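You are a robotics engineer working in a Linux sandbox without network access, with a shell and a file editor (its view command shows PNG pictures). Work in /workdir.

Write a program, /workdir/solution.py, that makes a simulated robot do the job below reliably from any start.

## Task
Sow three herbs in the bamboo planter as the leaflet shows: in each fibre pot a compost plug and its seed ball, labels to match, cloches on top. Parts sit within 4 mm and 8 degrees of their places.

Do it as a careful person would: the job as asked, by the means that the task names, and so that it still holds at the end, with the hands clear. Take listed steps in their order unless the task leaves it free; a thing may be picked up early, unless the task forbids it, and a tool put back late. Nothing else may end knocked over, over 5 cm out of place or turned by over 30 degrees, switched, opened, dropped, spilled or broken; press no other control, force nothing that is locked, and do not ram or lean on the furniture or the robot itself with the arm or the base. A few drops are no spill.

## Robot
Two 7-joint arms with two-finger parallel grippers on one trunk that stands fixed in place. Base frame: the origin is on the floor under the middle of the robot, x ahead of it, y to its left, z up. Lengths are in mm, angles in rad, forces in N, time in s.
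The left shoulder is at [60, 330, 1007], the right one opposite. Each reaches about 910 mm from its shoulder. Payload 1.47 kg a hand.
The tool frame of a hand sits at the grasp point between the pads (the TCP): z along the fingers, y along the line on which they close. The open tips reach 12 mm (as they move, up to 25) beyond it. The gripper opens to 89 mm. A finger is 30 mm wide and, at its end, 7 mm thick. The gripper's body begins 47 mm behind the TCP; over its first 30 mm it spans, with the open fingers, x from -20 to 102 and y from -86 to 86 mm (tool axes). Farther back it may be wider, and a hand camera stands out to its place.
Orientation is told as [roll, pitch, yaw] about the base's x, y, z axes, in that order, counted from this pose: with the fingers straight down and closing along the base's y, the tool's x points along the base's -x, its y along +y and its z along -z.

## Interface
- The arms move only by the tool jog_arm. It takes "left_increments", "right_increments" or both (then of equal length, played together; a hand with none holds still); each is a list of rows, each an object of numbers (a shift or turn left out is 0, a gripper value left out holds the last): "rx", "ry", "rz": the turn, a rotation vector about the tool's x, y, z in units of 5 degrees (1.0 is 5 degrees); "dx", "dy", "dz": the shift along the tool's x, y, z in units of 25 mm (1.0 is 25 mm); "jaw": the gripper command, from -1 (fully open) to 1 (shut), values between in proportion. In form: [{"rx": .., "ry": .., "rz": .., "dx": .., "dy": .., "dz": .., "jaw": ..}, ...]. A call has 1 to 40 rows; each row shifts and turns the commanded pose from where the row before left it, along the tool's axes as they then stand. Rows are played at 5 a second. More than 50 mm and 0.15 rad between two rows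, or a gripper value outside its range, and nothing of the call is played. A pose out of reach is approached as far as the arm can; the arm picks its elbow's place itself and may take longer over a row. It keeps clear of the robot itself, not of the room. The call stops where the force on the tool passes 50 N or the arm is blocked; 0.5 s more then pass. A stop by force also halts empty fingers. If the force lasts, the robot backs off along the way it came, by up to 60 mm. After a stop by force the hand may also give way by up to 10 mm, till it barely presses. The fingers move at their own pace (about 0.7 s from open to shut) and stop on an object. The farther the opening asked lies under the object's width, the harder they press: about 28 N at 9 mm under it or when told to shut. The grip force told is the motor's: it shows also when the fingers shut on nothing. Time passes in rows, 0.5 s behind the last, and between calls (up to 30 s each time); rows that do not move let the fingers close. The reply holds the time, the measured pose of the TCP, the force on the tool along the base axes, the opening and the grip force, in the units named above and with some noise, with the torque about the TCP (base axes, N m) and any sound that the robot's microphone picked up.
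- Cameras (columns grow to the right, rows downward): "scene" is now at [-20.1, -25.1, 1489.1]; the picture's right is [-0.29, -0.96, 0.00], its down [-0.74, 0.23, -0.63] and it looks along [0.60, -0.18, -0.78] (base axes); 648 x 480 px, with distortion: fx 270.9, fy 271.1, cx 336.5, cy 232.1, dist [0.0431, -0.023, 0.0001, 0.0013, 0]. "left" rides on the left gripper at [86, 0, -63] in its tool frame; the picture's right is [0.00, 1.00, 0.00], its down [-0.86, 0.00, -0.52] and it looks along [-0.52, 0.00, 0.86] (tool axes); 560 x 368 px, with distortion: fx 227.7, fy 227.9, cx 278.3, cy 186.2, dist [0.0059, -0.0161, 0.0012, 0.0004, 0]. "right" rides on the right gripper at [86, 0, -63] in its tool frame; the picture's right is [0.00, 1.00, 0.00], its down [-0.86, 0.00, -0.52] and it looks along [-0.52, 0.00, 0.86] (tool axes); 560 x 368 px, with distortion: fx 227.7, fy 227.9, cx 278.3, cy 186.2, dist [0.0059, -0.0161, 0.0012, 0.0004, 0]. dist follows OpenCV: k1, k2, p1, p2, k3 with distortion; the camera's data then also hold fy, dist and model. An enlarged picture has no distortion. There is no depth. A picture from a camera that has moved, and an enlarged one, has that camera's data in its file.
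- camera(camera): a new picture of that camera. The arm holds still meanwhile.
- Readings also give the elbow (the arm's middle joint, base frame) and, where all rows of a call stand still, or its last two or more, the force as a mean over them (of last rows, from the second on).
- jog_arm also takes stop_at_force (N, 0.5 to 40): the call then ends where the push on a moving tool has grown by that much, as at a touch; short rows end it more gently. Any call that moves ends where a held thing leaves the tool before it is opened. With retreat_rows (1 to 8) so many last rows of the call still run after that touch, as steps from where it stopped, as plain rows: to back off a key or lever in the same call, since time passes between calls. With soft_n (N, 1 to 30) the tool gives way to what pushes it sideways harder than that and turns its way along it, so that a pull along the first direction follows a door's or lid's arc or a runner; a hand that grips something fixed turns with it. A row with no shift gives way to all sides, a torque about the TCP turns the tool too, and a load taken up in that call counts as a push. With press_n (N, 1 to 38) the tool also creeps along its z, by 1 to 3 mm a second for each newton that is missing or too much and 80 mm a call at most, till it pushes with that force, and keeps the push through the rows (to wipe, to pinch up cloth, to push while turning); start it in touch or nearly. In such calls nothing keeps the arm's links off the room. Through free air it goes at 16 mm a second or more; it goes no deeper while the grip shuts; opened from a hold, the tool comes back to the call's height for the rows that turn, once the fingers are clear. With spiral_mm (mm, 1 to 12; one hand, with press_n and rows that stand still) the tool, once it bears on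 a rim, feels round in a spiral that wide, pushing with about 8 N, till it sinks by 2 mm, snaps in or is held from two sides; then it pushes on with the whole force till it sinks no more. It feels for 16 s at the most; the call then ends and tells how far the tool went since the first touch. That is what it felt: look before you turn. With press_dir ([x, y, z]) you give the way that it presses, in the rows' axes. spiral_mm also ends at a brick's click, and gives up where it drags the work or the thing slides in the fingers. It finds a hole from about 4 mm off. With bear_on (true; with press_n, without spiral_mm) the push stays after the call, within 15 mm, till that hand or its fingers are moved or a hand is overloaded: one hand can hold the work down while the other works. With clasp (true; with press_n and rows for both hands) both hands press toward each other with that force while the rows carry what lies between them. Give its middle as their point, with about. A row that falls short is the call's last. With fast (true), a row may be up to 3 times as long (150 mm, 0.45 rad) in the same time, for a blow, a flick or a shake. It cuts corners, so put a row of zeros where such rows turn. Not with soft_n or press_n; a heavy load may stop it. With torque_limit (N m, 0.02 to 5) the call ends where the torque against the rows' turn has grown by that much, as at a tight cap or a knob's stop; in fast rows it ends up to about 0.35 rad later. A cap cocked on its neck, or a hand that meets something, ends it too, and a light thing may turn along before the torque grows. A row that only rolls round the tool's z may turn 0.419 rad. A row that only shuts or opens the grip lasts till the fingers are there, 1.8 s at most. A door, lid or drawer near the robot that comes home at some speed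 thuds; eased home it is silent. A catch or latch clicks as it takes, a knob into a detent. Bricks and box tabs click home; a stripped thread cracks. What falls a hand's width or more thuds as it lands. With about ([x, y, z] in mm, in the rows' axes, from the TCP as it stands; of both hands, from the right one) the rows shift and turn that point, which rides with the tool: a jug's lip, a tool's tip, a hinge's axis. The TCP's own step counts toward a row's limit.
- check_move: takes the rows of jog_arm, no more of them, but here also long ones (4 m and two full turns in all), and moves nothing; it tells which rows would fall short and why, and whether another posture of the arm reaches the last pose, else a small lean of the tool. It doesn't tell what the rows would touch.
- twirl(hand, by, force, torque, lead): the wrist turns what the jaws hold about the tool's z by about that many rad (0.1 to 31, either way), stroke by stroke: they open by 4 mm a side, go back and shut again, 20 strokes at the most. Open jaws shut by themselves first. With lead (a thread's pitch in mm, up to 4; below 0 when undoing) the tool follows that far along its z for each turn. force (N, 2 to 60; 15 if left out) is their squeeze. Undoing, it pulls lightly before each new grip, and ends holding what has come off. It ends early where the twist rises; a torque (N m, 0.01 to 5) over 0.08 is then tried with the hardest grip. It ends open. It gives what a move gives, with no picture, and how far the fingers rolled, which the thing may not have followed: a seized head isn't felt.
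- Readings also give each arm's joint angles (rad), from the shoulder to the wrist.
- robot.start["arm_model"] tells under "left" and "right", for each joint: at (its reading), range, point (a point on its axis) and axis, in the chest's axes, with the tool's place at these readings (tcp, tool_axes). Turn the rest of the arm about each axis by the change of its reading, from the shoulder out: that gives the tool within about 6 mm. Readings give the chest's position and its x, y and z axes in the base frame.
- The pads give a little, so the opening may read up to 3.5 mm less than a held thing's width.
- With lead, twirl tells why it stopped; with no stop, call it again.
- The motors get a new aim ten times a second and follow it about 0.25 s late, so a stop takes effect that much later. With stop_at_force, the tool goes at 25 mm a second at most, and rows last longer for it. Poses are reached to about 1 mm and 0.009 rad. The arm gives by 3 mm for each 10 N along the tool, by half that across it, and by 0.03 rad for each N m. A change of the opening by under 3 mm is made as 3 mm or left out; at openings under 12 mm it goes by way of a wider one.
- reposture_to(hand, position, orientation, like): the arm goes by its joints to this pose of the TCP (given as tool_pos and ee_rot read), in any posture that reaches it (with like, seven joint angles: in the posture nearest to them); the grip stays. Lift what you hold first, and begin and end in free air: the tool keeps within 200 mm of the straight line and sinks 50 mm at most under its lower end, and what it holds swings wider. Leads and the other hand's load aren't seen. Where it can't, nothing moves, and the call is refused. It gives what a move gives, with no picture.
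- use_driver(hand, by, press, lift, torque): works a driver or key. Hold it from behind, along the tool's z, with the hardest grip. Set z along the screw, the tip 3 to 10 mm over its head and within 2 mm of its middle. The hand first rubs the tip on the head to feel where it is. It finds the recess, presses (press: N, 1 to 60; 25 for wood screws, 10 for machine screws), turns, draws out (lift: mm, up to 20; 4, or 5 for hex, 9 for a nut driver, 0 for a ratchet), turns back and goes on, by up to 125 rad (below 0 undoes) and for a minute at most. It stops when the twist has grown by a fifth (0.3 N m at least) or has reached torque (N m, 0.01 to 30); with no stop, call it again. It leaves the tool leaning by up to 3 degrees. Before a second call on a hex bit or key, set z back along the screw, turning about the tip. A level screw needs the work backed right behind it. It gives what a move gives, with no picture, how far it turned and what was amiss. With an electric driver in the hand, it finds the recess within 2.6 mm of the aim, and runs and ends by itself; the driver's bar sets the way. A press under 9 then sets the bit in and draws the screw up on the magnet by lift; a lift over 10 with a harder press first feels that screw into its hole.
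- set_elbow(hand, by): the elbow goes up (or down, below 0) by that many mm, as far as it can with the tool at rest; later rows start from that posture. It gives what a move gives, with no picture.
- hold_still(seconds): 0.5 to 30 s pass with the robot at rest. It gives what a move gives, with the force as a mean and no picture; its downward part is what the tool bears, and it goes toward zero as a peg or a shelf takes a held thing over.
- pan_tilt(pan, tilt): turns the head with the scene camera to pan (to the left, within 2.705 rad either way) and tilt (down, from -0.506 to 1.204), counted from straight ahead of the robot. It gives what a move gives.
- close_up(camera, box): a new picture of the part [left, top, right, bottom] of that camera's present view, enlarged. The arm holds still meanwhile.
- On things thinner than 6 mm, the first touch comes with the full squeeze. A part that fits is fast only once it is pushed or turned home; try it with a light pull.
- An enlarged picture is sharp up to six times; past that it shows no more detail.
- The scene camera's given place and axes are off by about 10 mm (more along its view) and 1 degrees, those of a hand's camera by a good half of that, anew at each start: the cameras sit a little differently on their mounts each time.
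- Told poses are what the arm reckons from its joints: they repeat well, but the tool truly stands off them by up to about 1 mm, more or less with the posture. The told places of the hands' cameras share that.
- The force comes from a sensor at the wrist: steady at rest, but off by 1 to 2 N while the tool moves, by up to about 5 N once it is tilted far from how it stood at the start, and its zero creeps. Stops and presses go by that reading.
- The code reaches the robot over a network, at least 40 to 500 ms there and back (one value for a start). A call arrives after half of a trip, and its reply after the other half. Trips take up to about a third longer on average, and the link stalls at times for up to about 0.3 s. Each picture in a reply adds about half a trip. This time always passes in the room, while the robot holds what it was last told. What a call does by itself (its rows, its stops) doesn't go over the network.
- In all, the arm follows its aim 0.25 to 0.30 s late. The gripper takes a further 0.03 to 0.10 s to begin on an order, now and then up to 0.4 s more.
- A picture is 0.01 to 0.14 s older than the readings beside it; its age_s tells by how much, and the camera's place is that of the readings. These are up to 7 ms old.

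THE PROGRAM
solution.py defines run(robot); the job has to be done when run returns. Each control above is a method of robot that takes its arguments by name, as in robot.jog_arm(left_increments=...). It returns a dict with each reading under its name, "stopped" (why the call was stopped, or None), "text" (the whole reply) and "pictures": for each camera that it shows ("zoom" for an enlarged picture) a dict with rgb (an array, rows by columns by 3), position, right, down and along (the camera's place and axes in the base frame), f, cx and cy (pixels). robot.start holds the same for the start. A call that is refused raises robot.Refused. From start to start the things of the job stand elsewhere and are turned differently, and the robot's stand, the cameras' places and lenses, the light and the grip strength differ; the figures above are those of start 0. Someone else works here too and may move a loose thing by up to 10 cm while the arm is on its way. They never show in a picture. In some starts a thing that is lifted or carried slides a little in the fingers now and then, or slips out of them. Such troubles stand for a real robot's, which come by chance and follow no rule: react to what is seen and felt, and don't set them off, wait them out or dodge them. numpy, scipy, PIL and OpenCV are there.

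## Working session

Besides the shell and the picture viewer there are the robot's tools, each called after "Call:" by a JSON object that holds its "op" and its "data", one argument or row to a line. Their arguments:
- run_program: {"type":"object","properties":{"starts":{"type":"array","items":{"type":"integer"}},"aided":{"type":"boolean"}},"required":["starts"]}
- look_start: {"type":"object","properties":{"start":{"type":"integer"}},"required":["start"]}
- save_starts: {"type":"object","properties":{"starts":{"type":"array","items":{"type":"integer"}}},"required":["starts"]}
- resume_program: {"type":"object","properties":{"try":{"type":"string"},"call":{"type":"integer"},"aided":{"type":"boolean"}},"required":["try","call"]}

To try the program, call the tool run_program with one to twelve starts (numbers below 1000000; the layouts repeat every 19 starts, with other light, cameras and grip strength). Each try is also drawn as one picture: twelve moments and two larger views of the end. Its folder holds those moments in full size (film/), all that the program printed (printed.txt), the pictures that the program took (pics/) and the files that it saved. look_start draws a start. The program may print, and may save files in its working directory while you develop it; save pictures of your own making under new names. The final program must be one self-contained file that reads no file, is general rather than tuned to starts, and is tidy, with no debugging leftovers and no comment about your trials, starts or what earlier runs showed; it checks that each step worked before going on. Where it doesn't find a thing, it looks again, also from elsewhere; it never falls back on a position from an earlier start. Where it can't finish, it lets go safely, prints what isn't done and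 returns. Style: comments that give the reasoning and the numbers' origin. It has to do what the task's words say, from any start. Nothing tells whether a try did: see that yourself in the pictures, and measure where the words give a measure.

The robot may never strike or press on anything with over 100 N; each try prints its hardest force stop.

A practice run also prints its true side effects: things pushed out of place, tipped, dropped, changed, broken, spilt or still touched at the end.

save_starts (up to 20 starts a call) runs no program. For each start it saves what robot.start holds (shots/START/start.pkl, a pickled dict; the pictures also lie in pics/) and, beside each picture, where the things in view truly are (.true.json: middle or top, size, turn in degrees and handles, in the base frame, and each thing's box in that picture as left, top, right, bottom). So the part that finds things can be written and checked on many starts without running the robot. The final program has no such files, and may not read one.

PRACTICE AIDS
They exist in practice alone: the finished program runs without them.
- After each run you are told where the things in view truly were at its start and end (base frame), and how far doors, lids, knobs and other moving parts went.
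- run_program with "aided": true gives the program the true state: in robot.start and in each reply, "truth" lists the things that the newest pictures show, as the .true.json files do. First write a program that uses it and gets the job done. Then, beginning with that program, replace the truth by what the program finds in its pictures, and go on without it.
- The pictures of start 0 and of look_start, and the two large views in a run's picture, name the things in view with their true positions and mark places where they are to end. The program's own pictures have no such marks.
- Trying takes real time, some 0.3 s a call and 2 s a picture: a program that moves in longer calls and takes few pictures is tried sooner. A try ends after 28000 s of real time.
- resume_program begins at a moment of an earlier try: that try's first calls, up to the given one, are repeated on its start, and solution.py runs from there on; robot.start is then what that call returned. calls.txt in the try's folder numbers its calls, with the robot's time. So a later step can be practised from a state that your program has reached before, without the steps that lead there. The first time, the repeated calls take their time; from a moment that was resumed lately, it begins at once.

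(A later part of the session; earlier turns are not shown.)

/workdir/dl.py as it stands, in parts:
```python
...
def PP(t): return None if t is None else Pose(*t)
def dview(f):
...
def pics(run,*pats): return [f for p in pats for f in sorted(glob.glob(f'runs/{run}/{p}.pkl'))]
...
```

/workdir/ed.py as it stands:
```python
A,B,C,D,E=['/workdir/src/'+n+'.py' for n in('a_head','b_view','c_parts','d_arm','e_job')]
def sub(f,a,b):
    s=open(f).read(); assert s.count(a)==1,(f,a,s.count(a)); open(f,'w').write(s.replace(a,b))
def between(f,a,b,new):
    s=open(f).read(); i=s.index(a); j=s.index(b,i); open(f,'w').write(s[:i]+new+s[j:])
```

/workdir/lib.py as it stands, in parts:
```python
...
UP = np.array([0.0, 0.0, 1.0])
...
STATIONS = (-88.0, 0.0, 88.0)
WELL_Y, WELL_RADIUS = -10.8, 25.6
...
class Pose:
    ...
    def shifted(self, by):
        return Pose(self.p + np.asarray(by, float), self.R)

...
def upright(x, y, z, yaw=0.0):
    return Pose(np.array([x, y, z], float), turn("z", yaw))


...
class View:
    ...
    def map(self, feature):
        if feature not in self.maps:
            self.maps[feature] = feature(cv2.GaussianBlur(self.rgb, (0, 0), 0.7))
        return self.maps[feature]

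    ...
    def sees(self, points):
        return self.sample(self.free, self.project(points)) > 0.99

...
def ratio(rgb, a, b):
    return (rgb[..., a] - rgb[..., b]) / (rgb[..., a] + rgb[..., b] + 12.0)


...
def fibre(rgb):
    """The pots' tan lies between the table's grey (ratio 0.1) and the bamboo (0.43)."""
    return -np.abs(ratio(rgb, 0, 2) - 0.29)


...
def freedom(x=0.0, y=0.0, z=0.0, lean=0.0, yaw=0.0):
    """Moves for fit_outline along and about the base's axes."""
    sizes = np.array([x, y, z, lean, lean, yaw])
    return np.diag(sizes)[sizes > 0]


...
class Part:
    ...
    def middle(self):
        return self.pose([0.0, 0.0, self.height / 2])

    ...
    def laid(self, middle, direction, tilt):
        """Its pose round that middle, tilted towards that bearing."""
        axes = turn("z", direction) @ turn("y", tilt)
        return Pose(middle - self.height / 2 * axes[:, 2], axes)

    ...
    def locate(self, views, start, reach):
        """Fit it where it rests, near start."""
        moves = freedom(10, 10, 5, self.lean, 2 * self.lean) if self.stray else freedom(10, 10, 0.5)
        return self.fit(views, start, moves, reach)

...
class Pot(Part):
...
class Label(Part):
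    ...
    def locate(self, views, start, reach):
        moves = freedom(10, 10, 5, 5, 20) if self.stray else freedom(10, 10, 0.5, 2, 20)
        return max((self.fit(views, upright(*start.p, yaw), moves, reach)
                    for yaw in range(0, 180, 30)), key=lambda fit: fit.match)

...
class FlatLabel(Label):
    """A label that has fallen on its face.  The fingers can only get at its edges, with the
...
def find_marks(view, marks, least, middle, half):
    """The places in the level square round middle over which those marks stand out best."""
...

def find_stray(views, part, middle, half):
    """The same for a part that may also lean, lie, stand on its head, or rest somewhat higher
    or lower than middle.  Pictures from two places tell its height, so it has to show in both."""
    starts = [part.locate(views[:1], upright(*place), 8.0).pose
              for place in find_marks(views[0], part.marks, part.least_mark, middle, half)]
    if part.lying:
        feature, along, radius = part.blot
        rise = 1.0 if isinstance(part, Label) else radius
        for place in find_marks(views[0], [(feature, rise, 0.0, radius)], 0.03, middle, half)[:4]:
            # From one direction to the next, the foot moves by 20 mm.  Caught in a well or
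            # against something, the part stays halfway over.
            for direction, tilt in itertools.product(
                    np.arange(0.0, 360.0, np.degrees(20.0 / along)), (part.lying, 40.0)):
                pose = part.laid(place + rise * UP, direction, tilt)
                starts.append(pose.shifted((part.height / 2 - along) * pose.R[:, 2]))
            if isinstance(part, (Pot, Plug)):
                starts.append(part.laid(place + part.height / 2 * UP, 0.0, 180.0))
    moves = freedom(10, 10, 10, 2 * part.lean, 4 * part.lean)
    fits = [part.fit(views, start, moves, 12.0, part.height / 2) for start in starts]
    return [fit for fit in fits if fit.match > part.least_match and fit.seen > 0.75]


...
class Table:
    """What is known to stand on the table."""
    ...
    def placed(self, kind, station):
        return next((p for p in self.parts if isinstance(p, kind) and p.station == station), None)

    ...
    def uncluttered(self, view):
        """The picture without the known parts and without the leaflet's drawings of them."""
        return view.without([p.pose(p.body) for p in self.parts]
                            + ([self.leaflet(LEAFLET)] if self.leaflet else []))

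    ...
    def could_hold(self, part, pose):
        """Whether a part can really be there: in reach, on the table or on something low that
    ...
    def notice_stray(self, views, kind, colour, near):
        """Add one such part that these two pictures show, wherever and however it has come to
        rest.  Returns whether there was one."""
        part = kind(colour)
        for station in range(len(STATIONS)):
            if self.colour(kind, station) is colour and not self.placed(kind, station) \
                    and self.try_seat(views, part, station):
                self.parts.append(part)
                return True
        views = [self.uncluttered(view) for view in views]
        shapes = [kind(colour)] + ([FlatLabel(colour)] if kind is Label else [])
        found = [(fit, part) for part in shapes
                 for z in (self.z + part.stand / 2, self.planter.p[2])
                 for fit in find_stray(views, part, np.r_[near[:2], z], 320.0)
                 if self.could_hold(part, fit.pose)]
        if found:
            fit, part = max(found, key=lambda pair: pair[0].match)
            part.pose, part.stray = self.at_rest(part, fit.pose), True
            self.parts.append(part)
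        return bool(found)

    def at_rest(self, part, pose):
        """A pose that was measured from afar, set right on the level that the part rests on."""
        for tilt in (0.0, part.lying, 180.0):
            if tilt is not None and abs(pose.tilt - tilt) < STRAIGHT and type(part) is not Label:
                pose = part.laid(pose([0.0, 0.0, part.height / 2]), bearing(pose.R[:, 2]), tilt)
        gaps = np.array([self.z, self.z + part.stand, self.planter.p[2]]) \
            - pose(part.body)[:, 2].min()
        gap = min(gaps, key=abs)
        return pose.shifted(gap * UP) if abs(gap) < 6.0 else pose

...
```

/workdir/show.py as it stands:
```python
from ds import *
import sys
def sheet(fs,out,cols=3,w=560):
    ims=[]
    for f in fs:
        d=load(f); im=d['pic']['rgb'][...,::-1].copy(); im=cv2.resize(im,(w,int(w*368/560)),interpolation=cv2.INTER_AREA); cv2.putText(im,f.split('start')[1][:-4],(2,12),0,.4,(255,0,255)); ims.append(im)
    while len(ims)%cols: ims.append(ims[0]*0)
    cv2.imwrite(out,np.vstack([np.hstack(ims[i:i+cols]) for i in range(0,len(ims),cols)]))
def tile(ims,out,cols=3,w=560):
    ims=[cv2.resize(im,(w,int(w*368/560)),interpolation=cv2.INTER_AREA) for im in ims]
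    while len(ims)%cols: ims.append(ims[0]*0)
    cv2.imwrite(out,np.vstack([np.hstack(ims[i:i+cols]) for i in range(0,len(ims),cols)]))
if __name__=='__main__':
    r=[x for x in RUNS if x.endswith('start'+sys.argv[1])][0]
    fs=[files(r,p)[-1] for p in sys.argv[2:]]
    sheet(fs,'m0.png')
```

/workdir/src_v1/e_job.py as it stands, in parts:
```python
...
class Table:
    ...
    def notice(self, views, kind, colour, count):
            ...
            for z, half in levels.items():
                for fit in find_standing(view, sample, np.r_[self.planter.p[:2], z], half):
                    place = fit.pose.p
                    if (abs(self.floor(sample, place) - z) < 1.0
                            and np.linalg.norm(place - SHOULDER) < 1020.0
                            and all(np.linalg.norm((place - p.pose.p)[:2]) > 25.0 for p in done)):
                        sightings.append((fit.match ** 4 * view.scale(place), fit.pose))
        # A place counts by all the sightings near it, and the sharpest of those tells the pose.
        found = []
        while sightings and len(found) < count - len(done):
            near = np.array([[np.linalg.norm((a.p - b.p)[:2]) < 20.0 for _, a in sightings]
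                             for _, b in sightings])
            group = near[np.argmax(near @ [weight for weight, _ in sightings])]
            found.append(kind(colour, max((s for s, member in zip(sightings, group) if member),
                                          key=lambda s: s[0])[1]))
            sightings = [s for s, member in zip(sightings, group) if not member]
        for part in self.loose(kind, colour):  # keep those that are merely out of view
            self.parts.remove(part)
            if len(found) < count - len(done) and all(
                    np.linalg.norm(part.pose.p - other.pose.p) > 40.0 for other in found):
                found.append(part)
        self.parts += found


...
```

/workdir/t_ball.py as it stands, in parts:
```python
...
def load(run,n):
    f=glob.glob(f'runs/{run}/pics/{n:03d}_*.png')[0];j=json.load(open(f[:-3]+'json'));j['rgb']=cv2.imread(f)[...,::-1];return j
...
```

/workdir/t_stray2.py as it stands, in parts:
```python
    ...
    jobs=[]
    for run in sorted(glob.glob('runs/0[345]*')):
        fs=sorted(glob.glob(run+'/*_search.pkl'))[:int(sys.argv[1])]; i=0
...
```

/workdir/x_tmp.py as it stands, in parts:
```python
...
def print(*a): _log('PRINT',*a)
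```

```bash
cd /workdir; python - <<'EOF'
from ed import *
between(C,'def find_stray(','    moves = freedom(10, 10, 10, 2 * part.lean','''def guess_stray(view, part, middle, half):
    """Rough poses for a part that may also lean, lie, stand on its head, or rest somewhat
    higher or lower than middle."""
    guesses = [part.locate([view], upright(*place), 8.0).pose
               for place in find_marks(view, part.marks, part.least_mark, middle, half)]
    if part.lying:
        feature, along, radius = part.blot
        rise = 1.0 if isinstance(part, Label) else radius
        for place in find_marks(view, [(feature, rise, 0.0, radius)], 0.03, middle, half)[:4]:
            # From one direction to the next, the foot moves by 20 mm.
            for direction in np.arange(0.0, 360.0, np.degrees(20.0 / along)):
                pose = part.laid(place + rise * UP, direction, part.lying)
                guesses.append(pose.shifted((part.height / 2 - along) * pose.R[:, 2]))
            if isinstance(part, (Pot, Plug)):
                guesses.append(part.laid(place + part.height / 2 * UP, 0.0, 180.0))
    return guesses


def find_stray(views, part, guesses):
    """The fits that come of those guesses.  Pictures from two places tell the part's height,
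    so it has to show in both."""
''')
sub(C,"    fits = [part.fit(views, start, moves, 12.0, part.height / 2) for start in starts]","    fits = [part.fit(views, guess, moves, 12.0, part.height / 2) for guess in guesses]")
sub(E,'''        shapes = [kind(colour)] + ([FlatLabel(colour)] if kind is Label else [])
        found = [(fit, part) for part in shapes
                 for z in (self.z + part.stand / 2, self.planter.p[2])
                 for fit in find_stray(views, part, np.r_[near[:2], z], 320.0)
                 if self.could_hold(part, fit.pose)]
''','''        found = []
        for part in [kind(colour)] + ([FlatLabel(colour)] if kind is Label else []):
            guesses = self.in_wells(part) if kind is Pot else []
            for z in (self.z + part.stand / 2, self.planter.p[2]):
                guesses += guess_stray(views[0], part, np.r_[near[:2], z], 320.0)
            found += [(fit, part) for fit in find_stray(views, part, guesses)
                      if self.could_hold(part, fit.pose)]
''')
sub(E,'''    def at_rest(self, part, pose):''','''    def in_wells(self, pot):
        """Rough poses for a pot that has caught in a free well, where its colour does not stand
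        out.  A fit closes in on it from 20 degrees off."""
        return [pot.laid(self.planter([x, WELL_Y, 20.0]), direction, tilt)
                for station, x in enumerate(STATIONS) if not self.placed(Pot, station)
                for direction in range(0, 360, 45) for tilt in (35.0, 70.0)]

    def at_rest(self, part, pose):''')
EOF
cat src/[a-z]_*.py > lib.py
sed -i "s#glob.glob('runs/0\[345\]\*')#glob.glob(sys.argv[2])#" t_stray2.py; OMP_NUM_THREADS=1 timeout 560 python t_stray2.py 14 'runs/059_*' | sed 's/np.float64//g'; cat x_sab.py
```

```text
23
059_start6/015_search.pkl ['Pot', False, None, None, 7.3] ['Pot', True, (0.7), (44, 46), 9.4]
059_start6/017_search.pkl ['Pot', False, None, None, 7.3] ['Pot', True, (1.3), (44, 46), 10.3]
059_start6/019_search.pkl ['Pot', False, None, None, 6.4] ['Pot', True, (1.2), (44, 46), 9.0]
059_start6/021_search.pkl ['Pot', False, None, None, 7.3] ['Pot', True, (1.0), (44, 46), 9.9]
059_start6/023_search.pkl ['Pot', False, None, None, 7.0] ['Pot', True, (1.3), (45, 46), 9.7]
059_start6/025_search.pkl ['Pot', False, None, None, 7.2] ['Pot', True, (1.1), (44, 46), 10.4]
059_start6/027_search.pkl ['Pot', False, None, None, 7.4] ['Pot', True, (1.0), (44, 46), 10.1]
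Pot [((6.3), 4, 11), ((8.6), 11, 11)]
Plug [((2.1), 12, 12), ((2.1), 12, 12)]
Ball [((0.0), 0, 0), ((0.0), 0, 0)]
Label [((0.0), 0, 0), ((0.0), 0, 0)]
Cloche [((0.0), 0, 0), ((0.0), 0, 0)]

# dev only: let go of a part in mid-air, to exercise the recovery
import random as _rnd
class _RS(_R):
    def jog_arm(s,**kw):
        w=_S.get('w'); rows=kw.get('right_increments'); load=w and w.arm.load
        if load and rows and len(rows)>7 and len(kw)==1 and _SAB.get(load.name,0)>0 and not getattr(w,'_relay',0) and not load.stray:
            _SAB[load.name]-=1; k=min(_RNG.randint(_LO,_HI),len(rows)-4)
            rows=[dict(r) for r in rows[:k+2]]; rows[k]['jaw']=float(1-2*load.jaws[0]/89)
            _R.__getattr__(s,'jog_arm')(right_increments=rows+[{}]*3)
            _log('SABOTAGE',load,k)
            return _R.__getattr__(s,'jog_arm')(right_increments=[{'jaw':float(1-2*load.jaws[1]/89)}])
        return _R.__getattr__(s,'jog_arm')(**kw)
def run(robot):
    global _RNG
    _RNG=_rnd.Random(_SEED+int(robot.start['right_tool_pos'][0]*10))
    r=_RS(robot)
    try:
        if 'restore' in globals():
            w=restore(r); w.survey=lambda:None
            try: w.sow(_KINDS) if 0 else w.sow()
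            except Setback as e: print('Giving up',e); w.let_go()
            w.report()
        else: _run(r)
    except _Done: pass
    except Exception: _log(_tb.format_exc()); raise
class _Done(Exception): pass
_fill=Sower.fill
def _f(s,kind,st):
    if kind.name==_STOP: raise _Done
    _fill(s,kind,st)
Sower.fill=_f
def print(*a): _log('PRINT',*a)
```

```bash
cd /workdir; cat exp.sh; cat sm.py | head -20; (echo "_SAB={'fibre pot':2};_SEED=1;_LO=7;_HI=10;_STOP='compost plug'"; cat x_sab.py) > x_tmp.py; sh exp.sh x_tmp.py
```

```text
cat src/[a-z]_*.py debug.py $1 > solution.py; python -c "import ast;ast.parse(open('solution.py').read())"
"compact summary of a run's logs"
import sys,glob,re
for d in sorted(glob.glob(f'runs/{sys.argv[1]}_*')):
    L=open(d+'/log.txt').read().split('\n'); worst={}; ev=[]
    for l in L:
        m=re.search(r'INSPECT (?:red |yellow |blue )?(\D+) (\d) ([\d.]+) \[.*\] ([\d.]+)',l)
        if m: worst.setdefault(m[1].split()[-1],{})[m[2]]=(float(m[3]),float(m[4]))
        c=l[1:].split(' ')[0]
        if 'PRINT' in l and 'Not done: the' not in l or 'sits' in l: ev.append(c+':'+re.sub(r'.*PRINT (Station )?','',l).replace('the ','')[:48])
        if 'SABOT' in l: ev.append(c+':SAB')
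        if 'STRAY True' in l: ev.append(c+':'+re.sub(r'\.\d+','',re.sub(r'.*STRAY True .*?([A-Z])',r'\1',l,count=1)).split('|')[0].replace('None','').strip())
        if 'Trace' in l: ev.append('CRASH')
    n=re.search(r'SURVEY (\d+)','\n'.join(L)); cen=sum('SEAT' in a and 'True' in a and 'INSPECT' not in b and 'SEAT' not in b and 'STRAY' not in b for a,b in zip(L,L[1:]))
    print(d[9:],'n',n and n[1],' '.join(f"{k}:{max(a for a,_ in v.values()):.1f}/{max(b for _,b in v.values()):.0f}" for k,v in worst.items()),'centre',cen,'notdone',sum('Not done' in l for l in L))
    out=[]
    for e in ev:
        if e.split(':',1)[-1] not in [o.split(':',1)[-1] for o in out[-3:]]: out.append(e)
    if out: print('     ',' | '.join(out[:30]))
```

Call:
{"op": "run_program", "data": {
  "starts": [6,1,3,9,11,16],
  "aided": true
}}

```text
start 6: the program ran to its end; ended at 245 s after 118 calls; force stops 0; side effects: none; picture: runs/061_start6/film.png
truly, at the start (base frame, mm): bamboo planter middle [642.0, -233.0, 757.0], turned -33.0 degrees; fibre pot middle [408.0, -159.0, 769.0], turned -52.0 degrees; compost plug middle [311.0, -74.0, 761.0], turned -54.0 degrees; red seed ball middle [523.0, -292.0, 761.0], turned -43.0 degrees; red basil label middle [611.0, -388.0, 794.0], turned -47.0 degrees; clear cloche middle [761.0, -519.0, 780.0], turned -35.0 degrees; fibre pot middle [469.0, -92.0, 769.0], turned -43.0 degrees; compost plug middle [375.0, -39.0, 761.0], turned -60.0 degrees; yellow seed ball middle [450.0, -224.0, 761.0], turned -43.0 degrees; yellow dill label middle [644.0, -425.0, 794.0], turned -47.0 degrees; clear cloche middle [900.0, -318.0, 780.0], turned -34.0 degrees; fibre pot middle [526.0, -19.0, 769.0], turned -56.0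 degrees; compost plug middle [444.0, 28.0, 761.0], turned -14.0 degrees; blue seed ball middle [486.0, -258.0, 761.0], turned -43.0 degrees; blue parsley label middle [577.0, -351.0, 794.0], turned -47.0 degrees; clear cloche middle [893.0, -490.0, 780.0], turned -41.0 degrees
truly, at the end (base frame, mm): bamboo planter middle [642.0, -233.0, 757.0], turned -33.0 degrees; fibre pot middle [636.0, -243.0, 777.0], turned -46.0 degrees; compost plug middle [311.0, -74.0, 761.0], turned -54.0 degrees; red seed ball middle [523.0, -292.0, 761.0], turned -43.0 degrees; red basil label middle [611.0, -388.0, 794.0], turned -47.0 degrees; clear cloche middle [761.0, -519.0, 780.0], turned -35.0 degrees; fibre pot middle [710.0, -290.0, 777.0], turned -64.0 degrees; compost plug middle [375.0, -39.0, 761.0], turned -60.0 degrees; yellow seed ball middle [450.0, -224.0, 761.0], turned -43.0 degrees; yellow dill label middle [644.0, -425.0, 794.0], turned -47.0 degrees; fibre pot middle [562.0, -195.0, 777.0], turned -55.0 degrees; compost plug middle [444.0, 28.0, 761.0], turned -14.0 degrees; blue seed ball middle [486.0, -258.0, 761.0], turned -43.0 degrees; blue parsley label middle [577.0, -351.0, 794.0], turned -47.0 degrees; clear cloche middle [893.0, -490.0, 780.0], turned -41.0 degrees; seed ball board middle [486.0, -258.0, 747.0], turned -43.0 degrees

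start 1: the program ran to its end; ended at 308 s after 142 calls; force stops 0; side effects: none; picture: runs/061_start1/film.png
truly, at the start (base frame, mm): bamboo planter middle [675.0, -230.0, 757.0], turned -47.0 degrees; fibre pot middle [362.0, -131.0, 769.0], turned -35.0 degrees; compost plug middle [315.0, -64.0, 761.0], turned -23.0 degrees; red seed ball middle [555.0, -277.0, 761.0], turned -31.0 degrees; red basil label middle [649.0, -365.0, 794.0], turned -45.0 degrees; clear cloche middle [747.0, -478.0, 780.0], turned -50.0 degrees; fibre pot middle [450.0, -68.0, 769.0], turned -31.0 degrees; compost plug middle [389.0, -17.0, 761.0], turned -42.0 degrees; yellow seed ball middle [470.0, -225.0, 761.0], turned -31.0 degrees; yellow dill label middle [684.0, -401.0, 794.0], turned -45.0 degrees; clear cloche middle [818.0, -401.0, 780.0], turned -51.0 degrees; fibre pot middle [550.0, -27.0, 769.0], turned -31.0 degrees; compost plug middle [479.0, 78.0, 761.0], turned -43.0 degrees; blue seed ball middle [512.0, -251.0, 761.0], turned -31.0 degrees; blue parsley label middle [614.0, -330.0, 794.0], turned -45.0 degrees; clear cloche middle [842.0, -550.0, 780.0], turned -50.0 degrees
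truly, at the end (base frame, mm): bamboo planter middle [675.0, -230.0, 757.0], turned -47.0 degrees; fibre pot middle [668.0, -237.0, 777.0], turned -34.0 degrees; compost plug middle [315.0, -64.0, 761.0], turned -23.0 degrees; red seed ball middle [555.0, -277.0, 761.0], turned -31.0 degrees; red basil label middle [649.0, -365.0, 794.0], turned -45.0 degrees; clear cloche middle [747.0, -478.0, 780.0], turned -50.0 degrees; fibre pot middle [608.0, -172.0, 777.0], turned -6.0 degrees; compost plug middle [389.0, -17.0, 761.0], turned -42.0 degrees; yellow seed ball middle [470.0, -225.0, 761.0], turned -31.0 degrees; yellow dill label middle [684.0, -401.0, 794.0], turned -45.0 degrees; clear cloche middle [818.0, -401.0, 780.0], turned -51.0 degrees; fibre pot middle [728.0, -303.0, 777.0], turned -30.0 degrees; compost plug middle [479.0, 78.0, 761.0], turned -43.0 degrees; blue seed ball middle [512.0, -251.0, 761.0], turned -31.0 degrees; blue parsley label middle [614.0, -330.0, 794.0], turned -45.0 degrees; clear cloche middle [842.0, -550.0, 780.0], turned -50.0 degrees

start 3: the program ran to its end; ended at 234 s after 119 calls; force stops 0; side effects: none; picture: runs/061_start3/film.png
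truly, at the start (base frame, mm): bamboo planter middle [659.0, -210.0, 757.0], turned -38.0 degrees; fibre pot middle [410.0, -175.0, 769.0], turned -47.0 degrees; compost plug middle [315.0, -103.0, 761.0], turned -37.0 degrees; red seed ball middle [547.0, -287.0, 761.0], turned -28.0 degrees; red basil label middle [650.0, -374.0, 794.0], turned -42.0 degrees; clear cloche middle [742.0, -470.0, 780.0], turned -43.0 degrees; fibre pot middle [481.0, -95.0, 769.0], turned -35.0 degrees; compost plug middle [379.0, -71.0, 761.0], turned -55.0 degrees; yellow seed ball middle [459.0, -239.0, 761.0], turned -28.0 degrees; yellow dill label middle [687.0, -407.0, 794.0], turned -42.0 degrees; clear cloche middle [803.0, -366.0, 780.0], turned -19.0 degrees; fibre pot middle [565.0, 23.0, 769.0], turned -71.0 degrees; compost plug middle [448.0, 67.0, 761.0], turned -58.0 degrees; blue seed ball middle [503.0, -263.0, 761.0], turned -28.0 degrees; blue parsley label middle [613.0, -340.0, 794.0], turned -42.0 degrees; clear cloche middle [895.0, -510.0, 780.0], turned -22.0 degrees
truly, at the end (base frame, mm): bamboo planter middle [659.0, -210.0, 757.0], turned -38.0 degrees; fibre pot middle [653.0, -218.0, 777.0], turned -51.0 degrees; compost plug middle [315.0, -103.0, 761.0], turned -37.0 degrees; red seed ball middle [547.0, -287.0, 761.0], turned -28.0 degrees; red basil label middle [650.0, -374.0, 794.0], turned -42.0 degrees; clear cloche middle [742.0, -470.0, 780.0], turned -43.0 degrees; fibre pot middle [722.0, -273.0, 777.0], turned -27.0 degrees; compost plug middle [379.0, -71.0, 761.0], turned -55.0 degrees; yellow seed ball middle [459.0, -239.0, 761.0], turned -28.0 degrees; yellow dill label middle [687.0, -407.0, 794.0], turned -42.0 degrees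; clear cloche middle [803.0, -366.0, 780.0], turned -19.0 degrees; fibre pot middle [583.0, -164.0, 777.0], turned -70.0 degrees; compost plug middle [448.0, 67.0, 761.0], turned -58.0 degrees; blue seed ball middle [503.0, -263.0, 761.0], turned -28.0 degrees; blue parsley label middle [613.0, -340.0, 794.0], turned -42.0 degrees; clear cloche middle [895.0, -510.0, 780.0], turned -22.0 degrees

start 9: the program ran to its end; ended at 281 s after 137 calls; force stops 0; side effects: none; picture: runs/061_start9/film.png
truly, at the start (base frame, mm): bamboo planter middle [664.0, -217.0, 757.0], turned -67.0 degrees; fibre pot middle [385.0, -145.0, 769.0], turned -38.0 degrees; compost plug middle [327.0, -76.0, 761.0], turned -36.0 degrees; red seed ball middle [525.0, -286.0, 761.0], turned -47.0 degrees; red basil label middle [604.0, -395.0, 794.0], turned -45.0 degrees; clear cloche middle [733.0, -472.0, 780.0], turned -45.0 degrees; fibre pot middle [498.0, -103.0, 769.0], turned -45.0 degrees; compost plug middle [382.0, -27.0, 761.0], turned -54.0 degrees; yellow seed ball middle [457.0, -213.0, 761.0], turned -47.0 degrees; yellow dill label middle [639.0, -430.0, 794.0], turned -45.0 degrees; clear cloche middle [829.0, -396.0, 780.0], turned -47.0 degrees; fibre pot middle [605.0, 23.0, 769.0], turned -51.0 degrees; compost plug middle [432.0, 36.0, 761.0], turned -54.0 degrees; blue seed ball middle [491.0, -249.0, 761.0], turned -47.0 degrees; blue parsley label middle [569.0, -359.0, 794.0], turned -45.0 degrees; clear cloche middle [817.0, -536.0, 780.0], turned -37.0 degrees
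truly, at the end (base frame, mm): bamboo planter middle [664.0, -217.0, 757.0], turned -67.0 degrees; fibre pot middle [654.0, -222.0, 777.0], turned -39.0 degrees; compost plug middle [327.0, -76.0, 761.0], turned -36.0 degrees; red seed ball middle [525.0, -286.0, 761.0], turned -47.0 degrees; red basil label middle [604.0, -395.0, 794.0], turned -45.0 degrees; clear cloche middle [733.0, -472.0, 780.0], turned -45.0 degrees; fibre pot middle [691.0, -302.0, 777.0], turned -45.0 degrees; compost plug middle [382.0, -27.0, 761.0], turned -54.0 degrees; yellow seed ball middle [457.0, -213.0, 761.0], turned -47.0 degrees; yellow dill label middle [639.0, -430.0, 794.0], turned -45.0 degrees; clear cloche middle [829.0, -396.0, 780.0], turned -47.0 degrees; fibre pot middle [621.0, -141.0, 777.0], turned -156.0 degrees; compost plug middle [432.0, 36.0, 761.0], turned -54.0 degrees; blue seed ball middle [491.0, -249.0, 761.0], turned -47.0 degrees; blue parsley label middle [569.0, -359.0, 794.0], turned -45.0 degrees; clear cloche middle [817.0, -536.0, 780.0], turned -37.0 degrees

start 11: the program ran to its end; ended at 308 s after 137 calls; force stops 0; side effects: none; picture: runs/061_start11/film.png
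truly, at the start (base frame, mm): bamboo planter middle [650.0, -212.0, 757.0], turned -49.0 degrees; fibre pot middle [417.0, -152.0, 769.0], turned -44.0 degrees; compost plug middle [360.0, 12.0, 761.0], turned -50.0 degrees; red seed ball middle [550.0, -283.0, 761.0], turned -49.0 degrees; red basil label middle [614.0, -384.0, 794.0], turned -45.0 degrees; clear cloche middle [742.0, -451.0, 780.0], turned -40.0 degrees; fibre pot middle [482.0, -105.0, 769.0], turned -45.0 degrees; compost plug middle [384.0, -65.0, 761.0], turned -51.0 degrees; yellow seed ball middle [484.0, -207.0, 761.0], turned -49.0 degrees; yellow dill label middle [649.0, -419.0, 794.0], turned -45.0 degrees; clear cloche middle [833.0, -375.0, 780.0], turned -32.0 degrees; fibre pot middle [543.0, -30.0, 769.0], turned -50.0 degrees; compost plug middle [451.0, 71.0, 761.0], turned -30.0 degrees; blue seed ball middle [517.0, -245.0, 761.0], turned -49.0 degrees; blue parsley label middle [578.0, -349.0, 794.0], turned -45.0 degrees; clear cloche middle [887.0, -526.0, 780.0], turned -57.0 degrees
truly, at the end (base frame, mm): bamboo planter middle [650.0, -212.0, 757.0], turned -49.0 degrees; fibre pot middle [643.0, -220.0, 777.0], turned -44.0 degrees; compost plug middle [360.0, 12.0, 761.0], turned -50.0 degrees; red seed ball middle [550.0, -283.0, 761.0], turned -49.0 degrees; red basil label middle [614.0, -384.0, 794.0], turned -45.0 degrees; clear cloche middle [742.0, -451.0, 780.0], turned -40.0 degrees; fibre pot middle [700.0, -287.0, 777.0], turned -64.0 degrees; compost plug middle [384.0, -65.0, 761.0], turned -51.0 degrees; yellow seed ball middle [484.0, -207.0, 761.0], turned -49.0 degrees; yellow dill label middle [649.0, -419.0, 794.0], turned -45.0 degrees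; clear cloche middle [833.0, -375.0, 780.0], turned -32.0 degrees; fibre pot middle [584.0, -152.0, 777.0], turned -112.0 degrees; compost plug middle [451.0, 71.0, 761.0], turned -30.0 degrees; blue seed ball middle [517.0, -245.0, 761.0], turned -49.0 degrees; blue parsley label middle [578.0, -349.0, 794.0], turned -45.0 degrees; clear cloche middle [887.0, -526.0, 780.0], turned -57.0 degrees

start 16: the program ran to its end; ended at 1367 s after 395 calls; force stops 0; side effects: none; picture: runs/061_start16/film.png
truly, at the start (base frame, mm): bamboo planter middle [649.0, -228.0, 757.0], turned -57.0 degrees; fibre pot middle [388.0, -159.0, 769.0], turned -48.0 degrees; compost plug middle [335.0, -97.0, 761.0], turned -51.0 degrees; red seed ball middle [543.0, -303.0, 761.0], turned -38.0 degrees; red basil label middle [638.0, -406.0, 794.0], turned -43.0 degrees; clear cloche middle [756.0, -507.0, 780.0], turned -54.0 degrees; fibre pot middle [482.0, -105.0, 769.0], turned -45.0 degrees; compost plug middle [418.0, -71.0, 761.0], turned -45.0 degrees; yellow seed ball middle [464.0, -241.0, 761.0], turned -38.0 degrees; yellow dill label middle [674.0, -440.0, 794.0], turned -43.0 degrees; clear cloche middle [792.0, -381.0, 780.0], turned -57.0 degrees; fibre pot middle [522.0, -14.0, 769.0], turned -43.0 degrees; compost plug middle [479.0, 56.0, 761.0], turned -32.0 degrees; blue seed ball middle [504.0, -272.0, 761.0], turned -38.0 degrees; blue parsley label middle [601.0, -373.0, 794.0], turned -43.0 degrees; clear cloche middle [857.0, -557.0, 780.0], turned -29.0 degrees
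truly, at the end (base frame, mm): bamboo planter middle [649.0, -229.0, 757.0], turned -57.0 degrees; fibre pot middle [537.0, -239.0, 764.0], turned 27.0 degrees; compost plug middle [335.0, -97.0, 761.0], turned -51.0 degrees; red seed ball middle [543.0, -303.0, 761.0], turned -38.0 degrees; red basil label middle [638.0, -406.0, 794.0], turned -43.0 degrees; clear cloche middle [756.0, -507.0, 780.0], turned -54.0 degrees; fibre pot middle [640.0, -235.0, 777.0], turned -75.0 degrees; compost plug middle [418.0, -71.0, 761.0], turned -45.0 degrees; yellow seed ball middle [464.0, -241.0, 761.0], turned -38.0 degrees; yellow dill label middle [674.0, -440.0, 794.0], turned -43.0 degrees; clear cloche middle [792.0, -381.0, 780.0], turned -57.0 degrees; fibre pot middle [688.0, -310.0, 777.0], turned -45.0 degrees; compost plug middle [479.0, 56.0, 761.0], turned -32.0 degrees; blue seed ball middle [504.0, -272.0, 761.0], turned -38.0 degrees; blue parsley label middle [601.0, -373.0, 794.0], turned -43.0 degrees; clear cloche middle [857.0, -557.0, 780.0], turned -29.0 degrees
```

```bash
cd /workdir; python sm.py 061 | cut -c1-700; grep "PLAN\|STRAY True\|PRINT" runs/061_start16/log.txt | cut -c1-170 | head -24; ls runs/061_start16/*.pkl | head -40 | xargs -n1 basename | tr '\n' ' '
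```

```text
start1 n 15 pot:0.8/1 centre 0 notdone 0
      29:SAB | 32:3: fibre pot slipped out of fingers. | 43:Pot [ 651 -184  773] 0 | 76:2: fibre pot slipped out of fingers. | 87:Pot [ 607 -184  764] 39 | 121:Pot [496 -47 739] 0
start11 n 15 pot:1.3/0 centre 0 notdone 0
      27:SAB | 30:3: fibre pot slipped out of fingers. | 41:Pot [ 573 -183  772] 0 | 72:2: fibre pot slipped out of fingers. | 83:Pot [ 597 -147  765] 46 | 118:Pot [ 417 -151  738] 0
start16 n 15 pot:1.6/0 centre 0 notdone 13
      29:SAB | 32:3: fibre pot slipped out of fingers. | 43:Pot [ 623 -236  768] 49 | 109:3: fibre pot is not where it was. | 118:Pot [572  16 738] 0 | 244:Pot [503 -59 738] 0 | 348:The hand finds no fibre pot that it can get at.
start3 n 15 pot:1.1/0 centre 0 notdone 0
      27:SAB | 30:3: fibre pot slipped out of fingers. | 41:Pot [ 603 -188.    773] 0 | 70:2: fibre pot slipped out of fingers. | 81:Pot [ 577 -198  773] 0
start6 n 15 pot:1.2/0 centre 0 notdone 0
      27:SAB | 30:3: fibre pot slipped out of fingers. | 41:Pot [ 610 -208  773] 0 | 70:2: fibre pot slipped out of fingers. | 81:Pot [ 591 -222  773] 0
start9 n 15 pot:1.8/1 centre 0 notdone 0
      27:SAB | 30:3: fibre pot slipped out of fingers. | 41:Pot [ 625 -228  772] 0 | 70:2: fibre pot slipped out of fingers. | 81:Pot [ 626 -131  763] 39 | 117:Pot [ 441 -124  738] 0
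[18 36s] PLAN fibre pot 2 [ 483. -106.  739.] Pot tilt 0 take 120 0 put 120 0 [ 688. -308.  804.] True
[32 79s] PRINT Station 3: the fibre pot slipped out of the fingers.
[43 102s] STRAY True fibre pot Pot [ 623.48 -236.96  768.27] 49 None | est-true [ 0.29  1.12 -1.29] tilt 50
[43 102s] PLAN fibre pot 2 [ 388. -159.  739.] Pot tilt 0 take 120 0 put 120 0 [ 688. -308.  804.] True
[55 138s] PRINT Station 3: the fibre pot slipped out of the fingers.
[105 328s] PLAN fibre pot 2 [522. -14. 739.] Pot tilt 0 take 120 0 put 120 0 [ 688. -308.  804.] True
[109 346s] PRINT Station 3: the fibre pot is not where it was.
[118 368s] STRAY True fibre pot Pot [572.25  16.39 738.91] 0 None | est-true [-0.75 -1.61 -0.59] tilt 0
[155 530s] PLAN fibre pot 2 [572.  16. 739.] Pot tilt 0 take 120 0 put 120 0 [ 688. -308.  804.] True
[221 755s] PLAN fibre pot 1 [ 623. -237.  768.] Pot tilt 49 take 191 2 put 135 51 [496. -54. 795.] False
[244 818s] STRAY True fibre pot Pot [503.26 -59.59 738.91] 0 None | est-true [ 1.26 -0.59 -0.59] tilt 0
[282 978s] PLAN fibre pot 1 [503. -60. 739.] Pot tilt 0 take 120 0 put 120 0 [ 639. -234.  804.] True
[348 1188s] PRINT The hand finds no fibre pot that it can get at.
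[393 1353s] PRINT The hand finds no fibre pot that it can get at.
[395 1367s] PRINT Not done: the fibre pot at station 1.
[395 1367s] PRINT Not done: the compost plug at station 1.
[395 1367s] PRINT Not done: the compost plug at station 2.
[395 1367s] PRINT Not done: the compost plug at station 3.
[395 1367s] PRINT Not done: the seed ball at station 1.
[395 1367s] PRINT Not done: the seed ball at station 2.
[395 1367s] PRINT Not done: the seed ball at station 3.
[395 1367s] PRINT Not done: the label at station 1.
[395 1367s] PRINT Not done: the label at station 2.
[395 1367s] PRINT Not done: the label at station 3.
001_survey.pkl 002_survey.pkl 003_survey.pkl 004_survey.pkl 005_survey.pkl 006_survey.pkl 007_survey.pkl 008_survey.pkl 009_survey.pkl 010_survey.pkl 011_Pot_take.pkl 012_Pot_take.pkl 013_.pkl 014_search.pkl 015_search.pkl 016_Pot_take.pkl 017_.pkl 018_search.pkl 019_search.pkl 020_search.pkl 021_search.pkl 022_search.pkl 023_search.pkl 024_search.pkl 025_search.pkl 026_search.pkl 027_search.pkl 028_search.pkl 029_search.pkl 030_search.pkl 031_search.pkl 032_search.pkl 033_search.pkl 034_search.pkl 035_search.pkl 036_search.pkl 037_search.pkl 038_Pot_take.pkl 039_.pkl 040_search.pkl 
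```

```bash
cd /workdir; python dl.py 061_start16 17 18 20 22 24 26
```

```text
(no output)
```

View /workdir/m0.png

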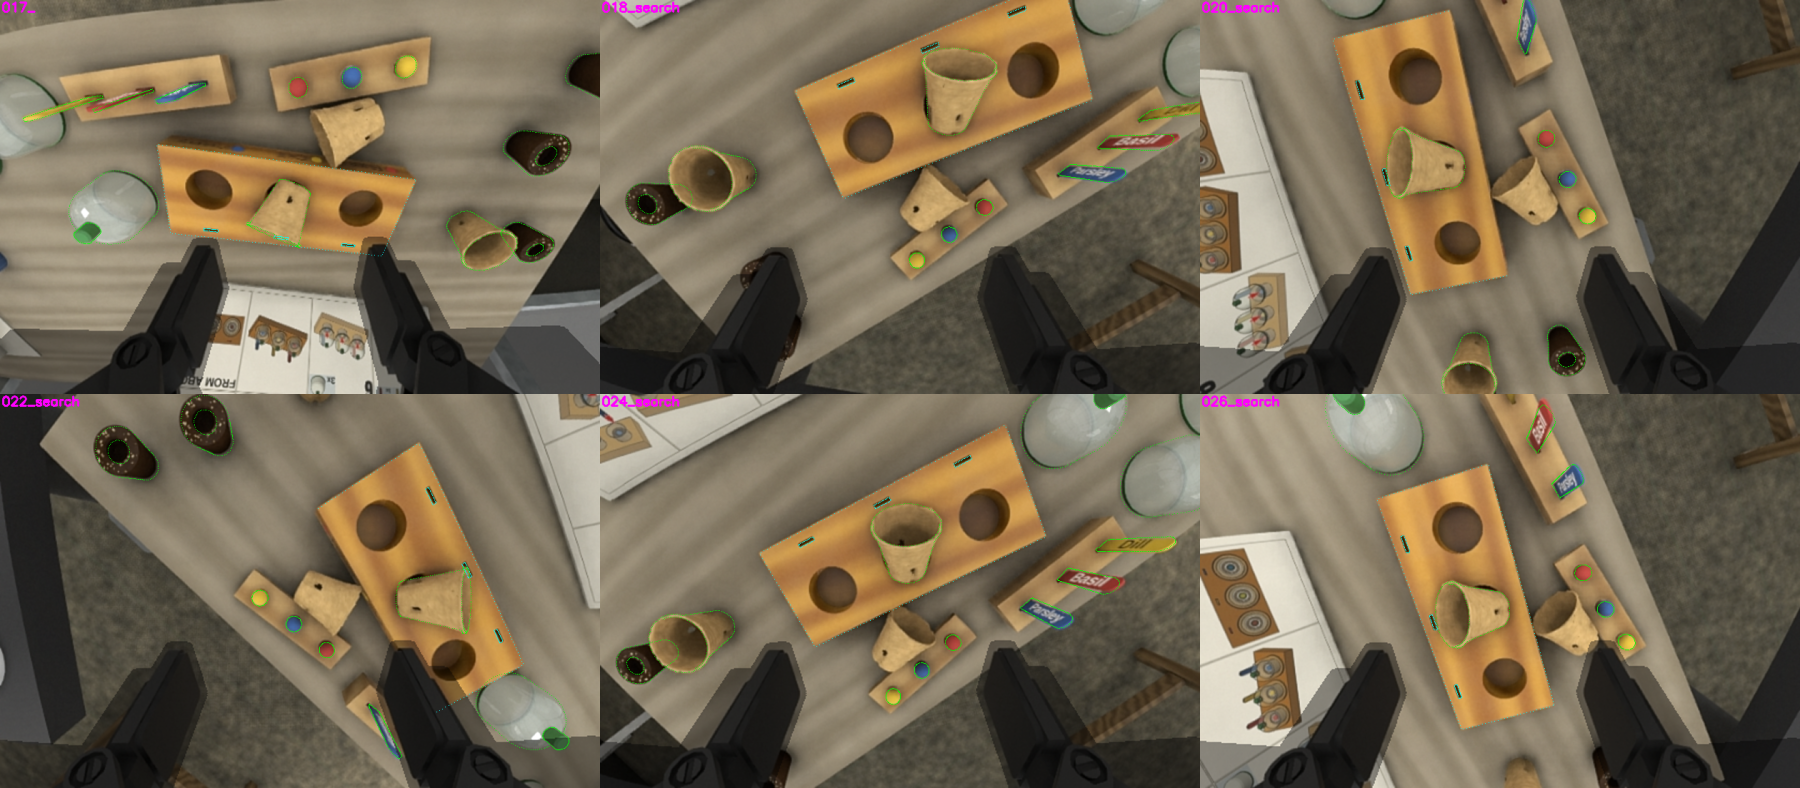

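```bash
cd /workdir; cat > t_gap.py <<'EOF'
from dl import *
import lib,time
ims=[]
for run,a,b in [('061_start16',n,n+1) for n in (18,20,22,24,26,28)]+[('059_start6',14,15),('059_start6',16,17)]:
    L=[dview(pics(run,f'{n:03d}_*')[0]) for n in(a,b)];e=L[-1][0]
    T=lib.Table(PP(e['planter']));T.parts=e['P'];T.leaflet=PP(e['leaflet']);views=[T.uncluttered(v) for _,v in L]
    tr=max([t for t in e['truth'] if 'pot' in t['name']],key=lambda t:t['tilt']);c=np.array(tr['centre'])
    p=lib.Pot();feature,along,radius=p.blot;near=L[0][0]['pose'][0]
    for z in (T.z,T.planter.p[2]):
        M=lib.find_marks(views[0],[(feature,radius,0.,radius)],0.0,np.r_[near[:2],z],320.)
        print(a,round(z),[round(np.linalg.norm((m-c)[:2])) for m in M],end=' ; ')
    fits=[p.fit(views,p.laid(c,d,79),lib.freedom(10,10,10,10,20),12.,p.height/2) for d in range(0,360,30)];f=max(fits,key=lambda f:f.match)
    print(round(f.match,2),round(f.seen,2),round(f.pose.tilt),tr['tilt'],T.could_hold(p,f.pose))
    m=views[0].map(lib.fibre);ims.append(cv2.cvtColor(np.clip(255+m*1200,0,255).astype(np.uint8),cv2.COLOR_GRAY2BGR))
tile(ims[:3]+ims[-2:-1],'m0.png',2,700)
EOF
python t_gap.py
```

```text
18 739 [155, 90, 247, 138, 67, 58, 296, 283] ; 18 773 [134, 209, 120, 85, 49, 42, 169, 239] ; 0.88 1.0 78 79 True
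20 739 [87, 156, 142, 68, 310, 64, 168, 9] ; 20 773 [140, 76, 135, 51, 158, 57, 3, 267] ; 0.91 1.0 78 79 True
22 739 [90, 132, 72, 327, 56, 53, 164, 8] ; 22 773 [110, 84, 64, 38, 282, 11, 191, 139] ; 0.89 1.0 79 79 True
24 739 [94, 160, 246, 63, 368, 141, 61, 287] ; 24 773 [218, 327, 151, 93, 133, 38, 161, 51] ; 0.86 1.0 78 79 True
26 739 [88, 160, 176, 148, 66, 312, 63, 302] ; 26 773 [145, 80, 168, 198, 64, 43, 152, 266] ; 0.9 0.97 78 79 True
28 739 [89, 138, 162, 68, 355, 58, 350, 355] ; 28 773 [120, 315, 79, 324, 133, 52, 44, 5] ; 0.81 1.0 78 79 True
14 740 [83, 163, 264, 101, 242, 88, 235, 249] ; 14 774 [206, 81, 146, 73, 239, 233, 259, 70] ; 0.54 1.0 92 46 True
16 740 [90, 166, 93, 84, 101, 144, 175, 13] ; 16 774 [158, 79, 168, 76, 96, 140, 12, 204] ; 0.41 0.99 73 46 True
```

View /workdir/m0.png

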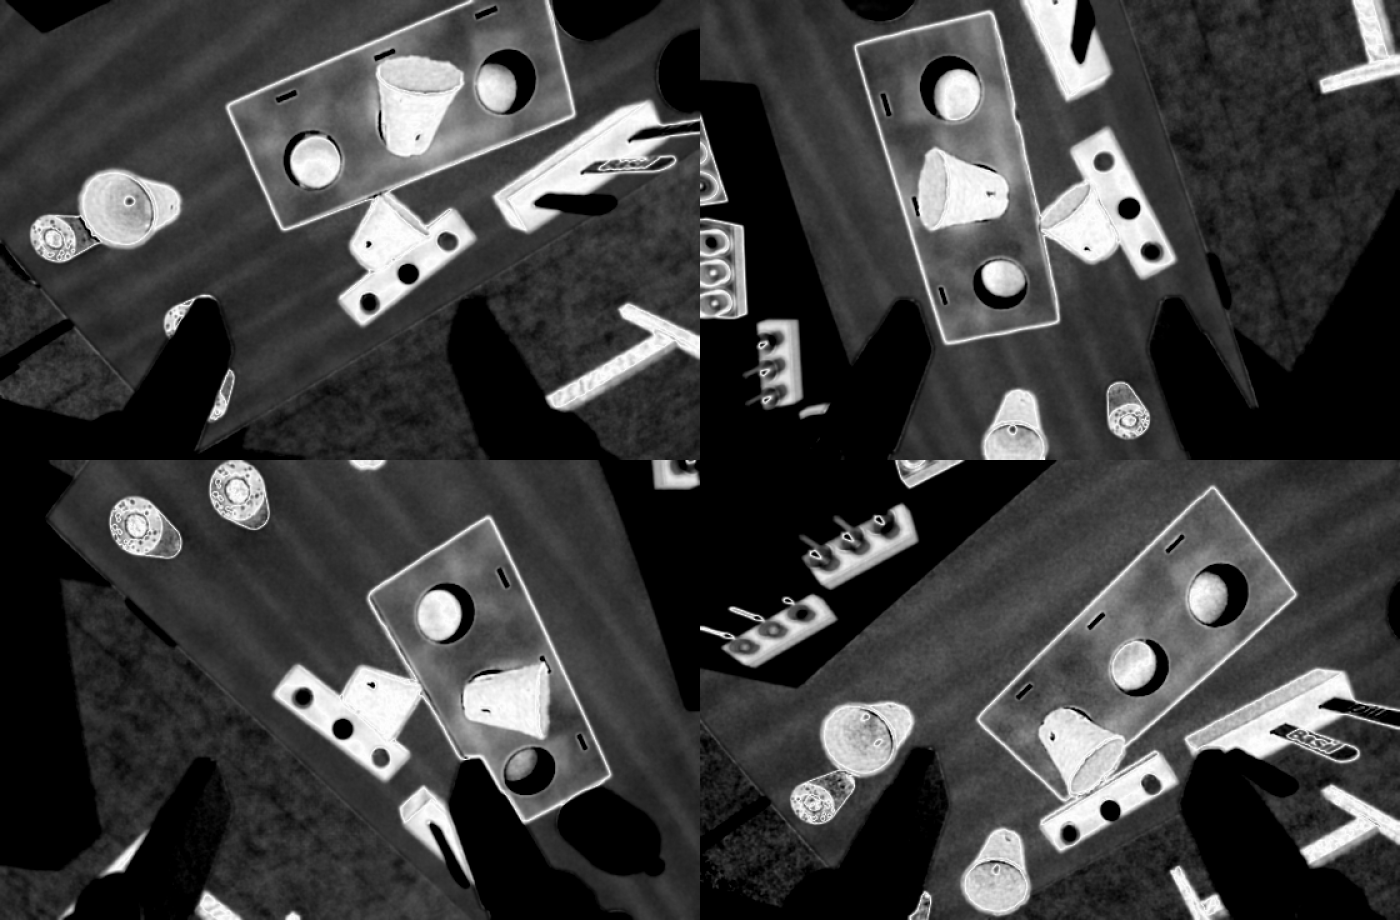

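```bash
cd /workdir; python - <<'EOF'
from ed import *
sub(B,"    return -np.abs(ratio(rgb, 0, 2) - 0.29)","    return np.maximum(0.12 - np.abs(ratio(rgb, 0, 2) - 0.29), 0)")
EOF
cat src/[a-z]_*.py > lib.py; cat >> t_gap.py <<'EOF'
print('all lying pots')
for run in sorted(glob.glob('runs/0[3-6]*')):
    k=0
    for f in sorted(glob.glob(run+'/*_search.pkl'))[:60:2]:
        d=load(f)
        if not d['truth'] or k>1: continue
        trs=[t for t in d['truth'] if 'pot' in t['name'] and t['tilt']>30]
        if not trs: continue
        e,v=dview(f);T=lib.Table(PP(e['planter']));T.parts=e['P'];T.leaflet=PP(e['leaflet']);v=T.uncluttered(v);c=np.array(trs[0]['centre'],float)
        if not v.sees(c+np.array([[0,0,0],[25,0,0],[-25,0,0],[0,25,0],[0,-25,0]])).all(): continue
        k+=1;o=[]
        for least in (0.03,0.015):
          r=[]
          for z in (T.z,T.planter.p[2]):
            M=lib.find_marks(v,[(feature,radius,0.,radius)],least,np.r_[e['pose'][0][:2],z],320.)
            D=[np.linalg.norm((m-c)[:2]) for m in M];r.append((int(np.argmin(D)),round(min(D))) if D else None)
          o.append(r)
        print(f[5:-11],trs[0]['tilt'],o,end=' | ')
EOF
python t_gap.py
```

```text
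18 739 [92, 246, 138, 67, 57, 297, 196, 12] ; 18 773 [209, 121, 86, 49, 156, 41, 10, 239] ; 0.88 1.0 78 79 True
20 739 [142, 157, 66, 168, 9, 63, 89, 90] ; 20 773 [137, 158, 55, 50, 3, 156, 264, 271] ; 0.91 1.0 78 79 True
22 739 [133, 90, 70, 54, 53, 7, 18, 327] ; 22 773 [110, 64, 38, 9, 84, 282, 65, 78] ; 0.89 1.0 79 79 True
24 739 [244, 95, 62, 141, 161, 179, 12, 60] ; 24 773 [216, 135, 158, 36, 51, 8, 97, 159] ; 0.86 1.0 78 79 True
26 739 [176, 148, 162, 65, 63, 217, 313, 17] ; 26 773 [148, 168, 198, 64, 42, 153, 10, 265] ; 0.9 0.97 78 79 True
28 739 [138, 90, 68, 58, 162, 8, 12, 50] ; 28 773 [121, 84, 52, 42, 5, 147, 314, 324] ; 0.81 1.0 78 79 True
14 740 [7, 99, 241, 87, 88, 173, 293, 178] ; 14 774 [204, 71, 11, 151, 70, 86, 265, 157] ; 0.54 1.0 92 46 True
16 740 [88, 93, 84, 99, 170, 13, 175, 146] ; 16 774 [168, 142, 79, 76, 162, 93, 11, 17] ; 0.41 0.99 73 46 True
all lying pots
056_start11/031 43 [[(6, 11), (7, 6)], [(6, 11), (7, 6)]] | 056_start6/014 43 [[(4, 4), (2, 11)], [(4, 4), (2, 11)]] | 056_start6/016 43 [[(6, 6), (7, 11)], [(6, 6), (7, 11)]] | 057_start3/024 79 [[(0, 7), (0, 6)], [(0, 7), (0, 6)]] | 057_start3/029 180 [[(0, 5), (0, 10)], [(0, 5), (0, 10)]] | 057_start8/016 79 [[(0, 9), (0, 8)], [(0, 9), (0, 8)]] | 057_start8/021 79 [[(1, 9), (1, 7)], [(1, 9), (1, 7)]] | 059_start6/014 46 [[(0, 7), (2, 11)], [(0, 7), (2, 11)]] | 059_start6/016 46 [[(5, 13), (6, 11)], [(5, 13), (6, 11)]] | 061_start1/023 40 [[(2, 8), (2, 8)], [(2, 8), (2, 8)]] | 061_start11/022 46 [[(5, 4), (4, 11)], [(5, 4), (4, 11)]] | 061_start16/014 50 [[(7, 15), (7, 6)], [(7, 15), (7, 6)]] | 061_start16/018 79 [[(7, 12), (6, 10)], [(7, 12), (6, 10)]] | 061_start9/021 40 [[(4, 6), (3, 9)], [(4, 6), (3, 9)]] | 
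```

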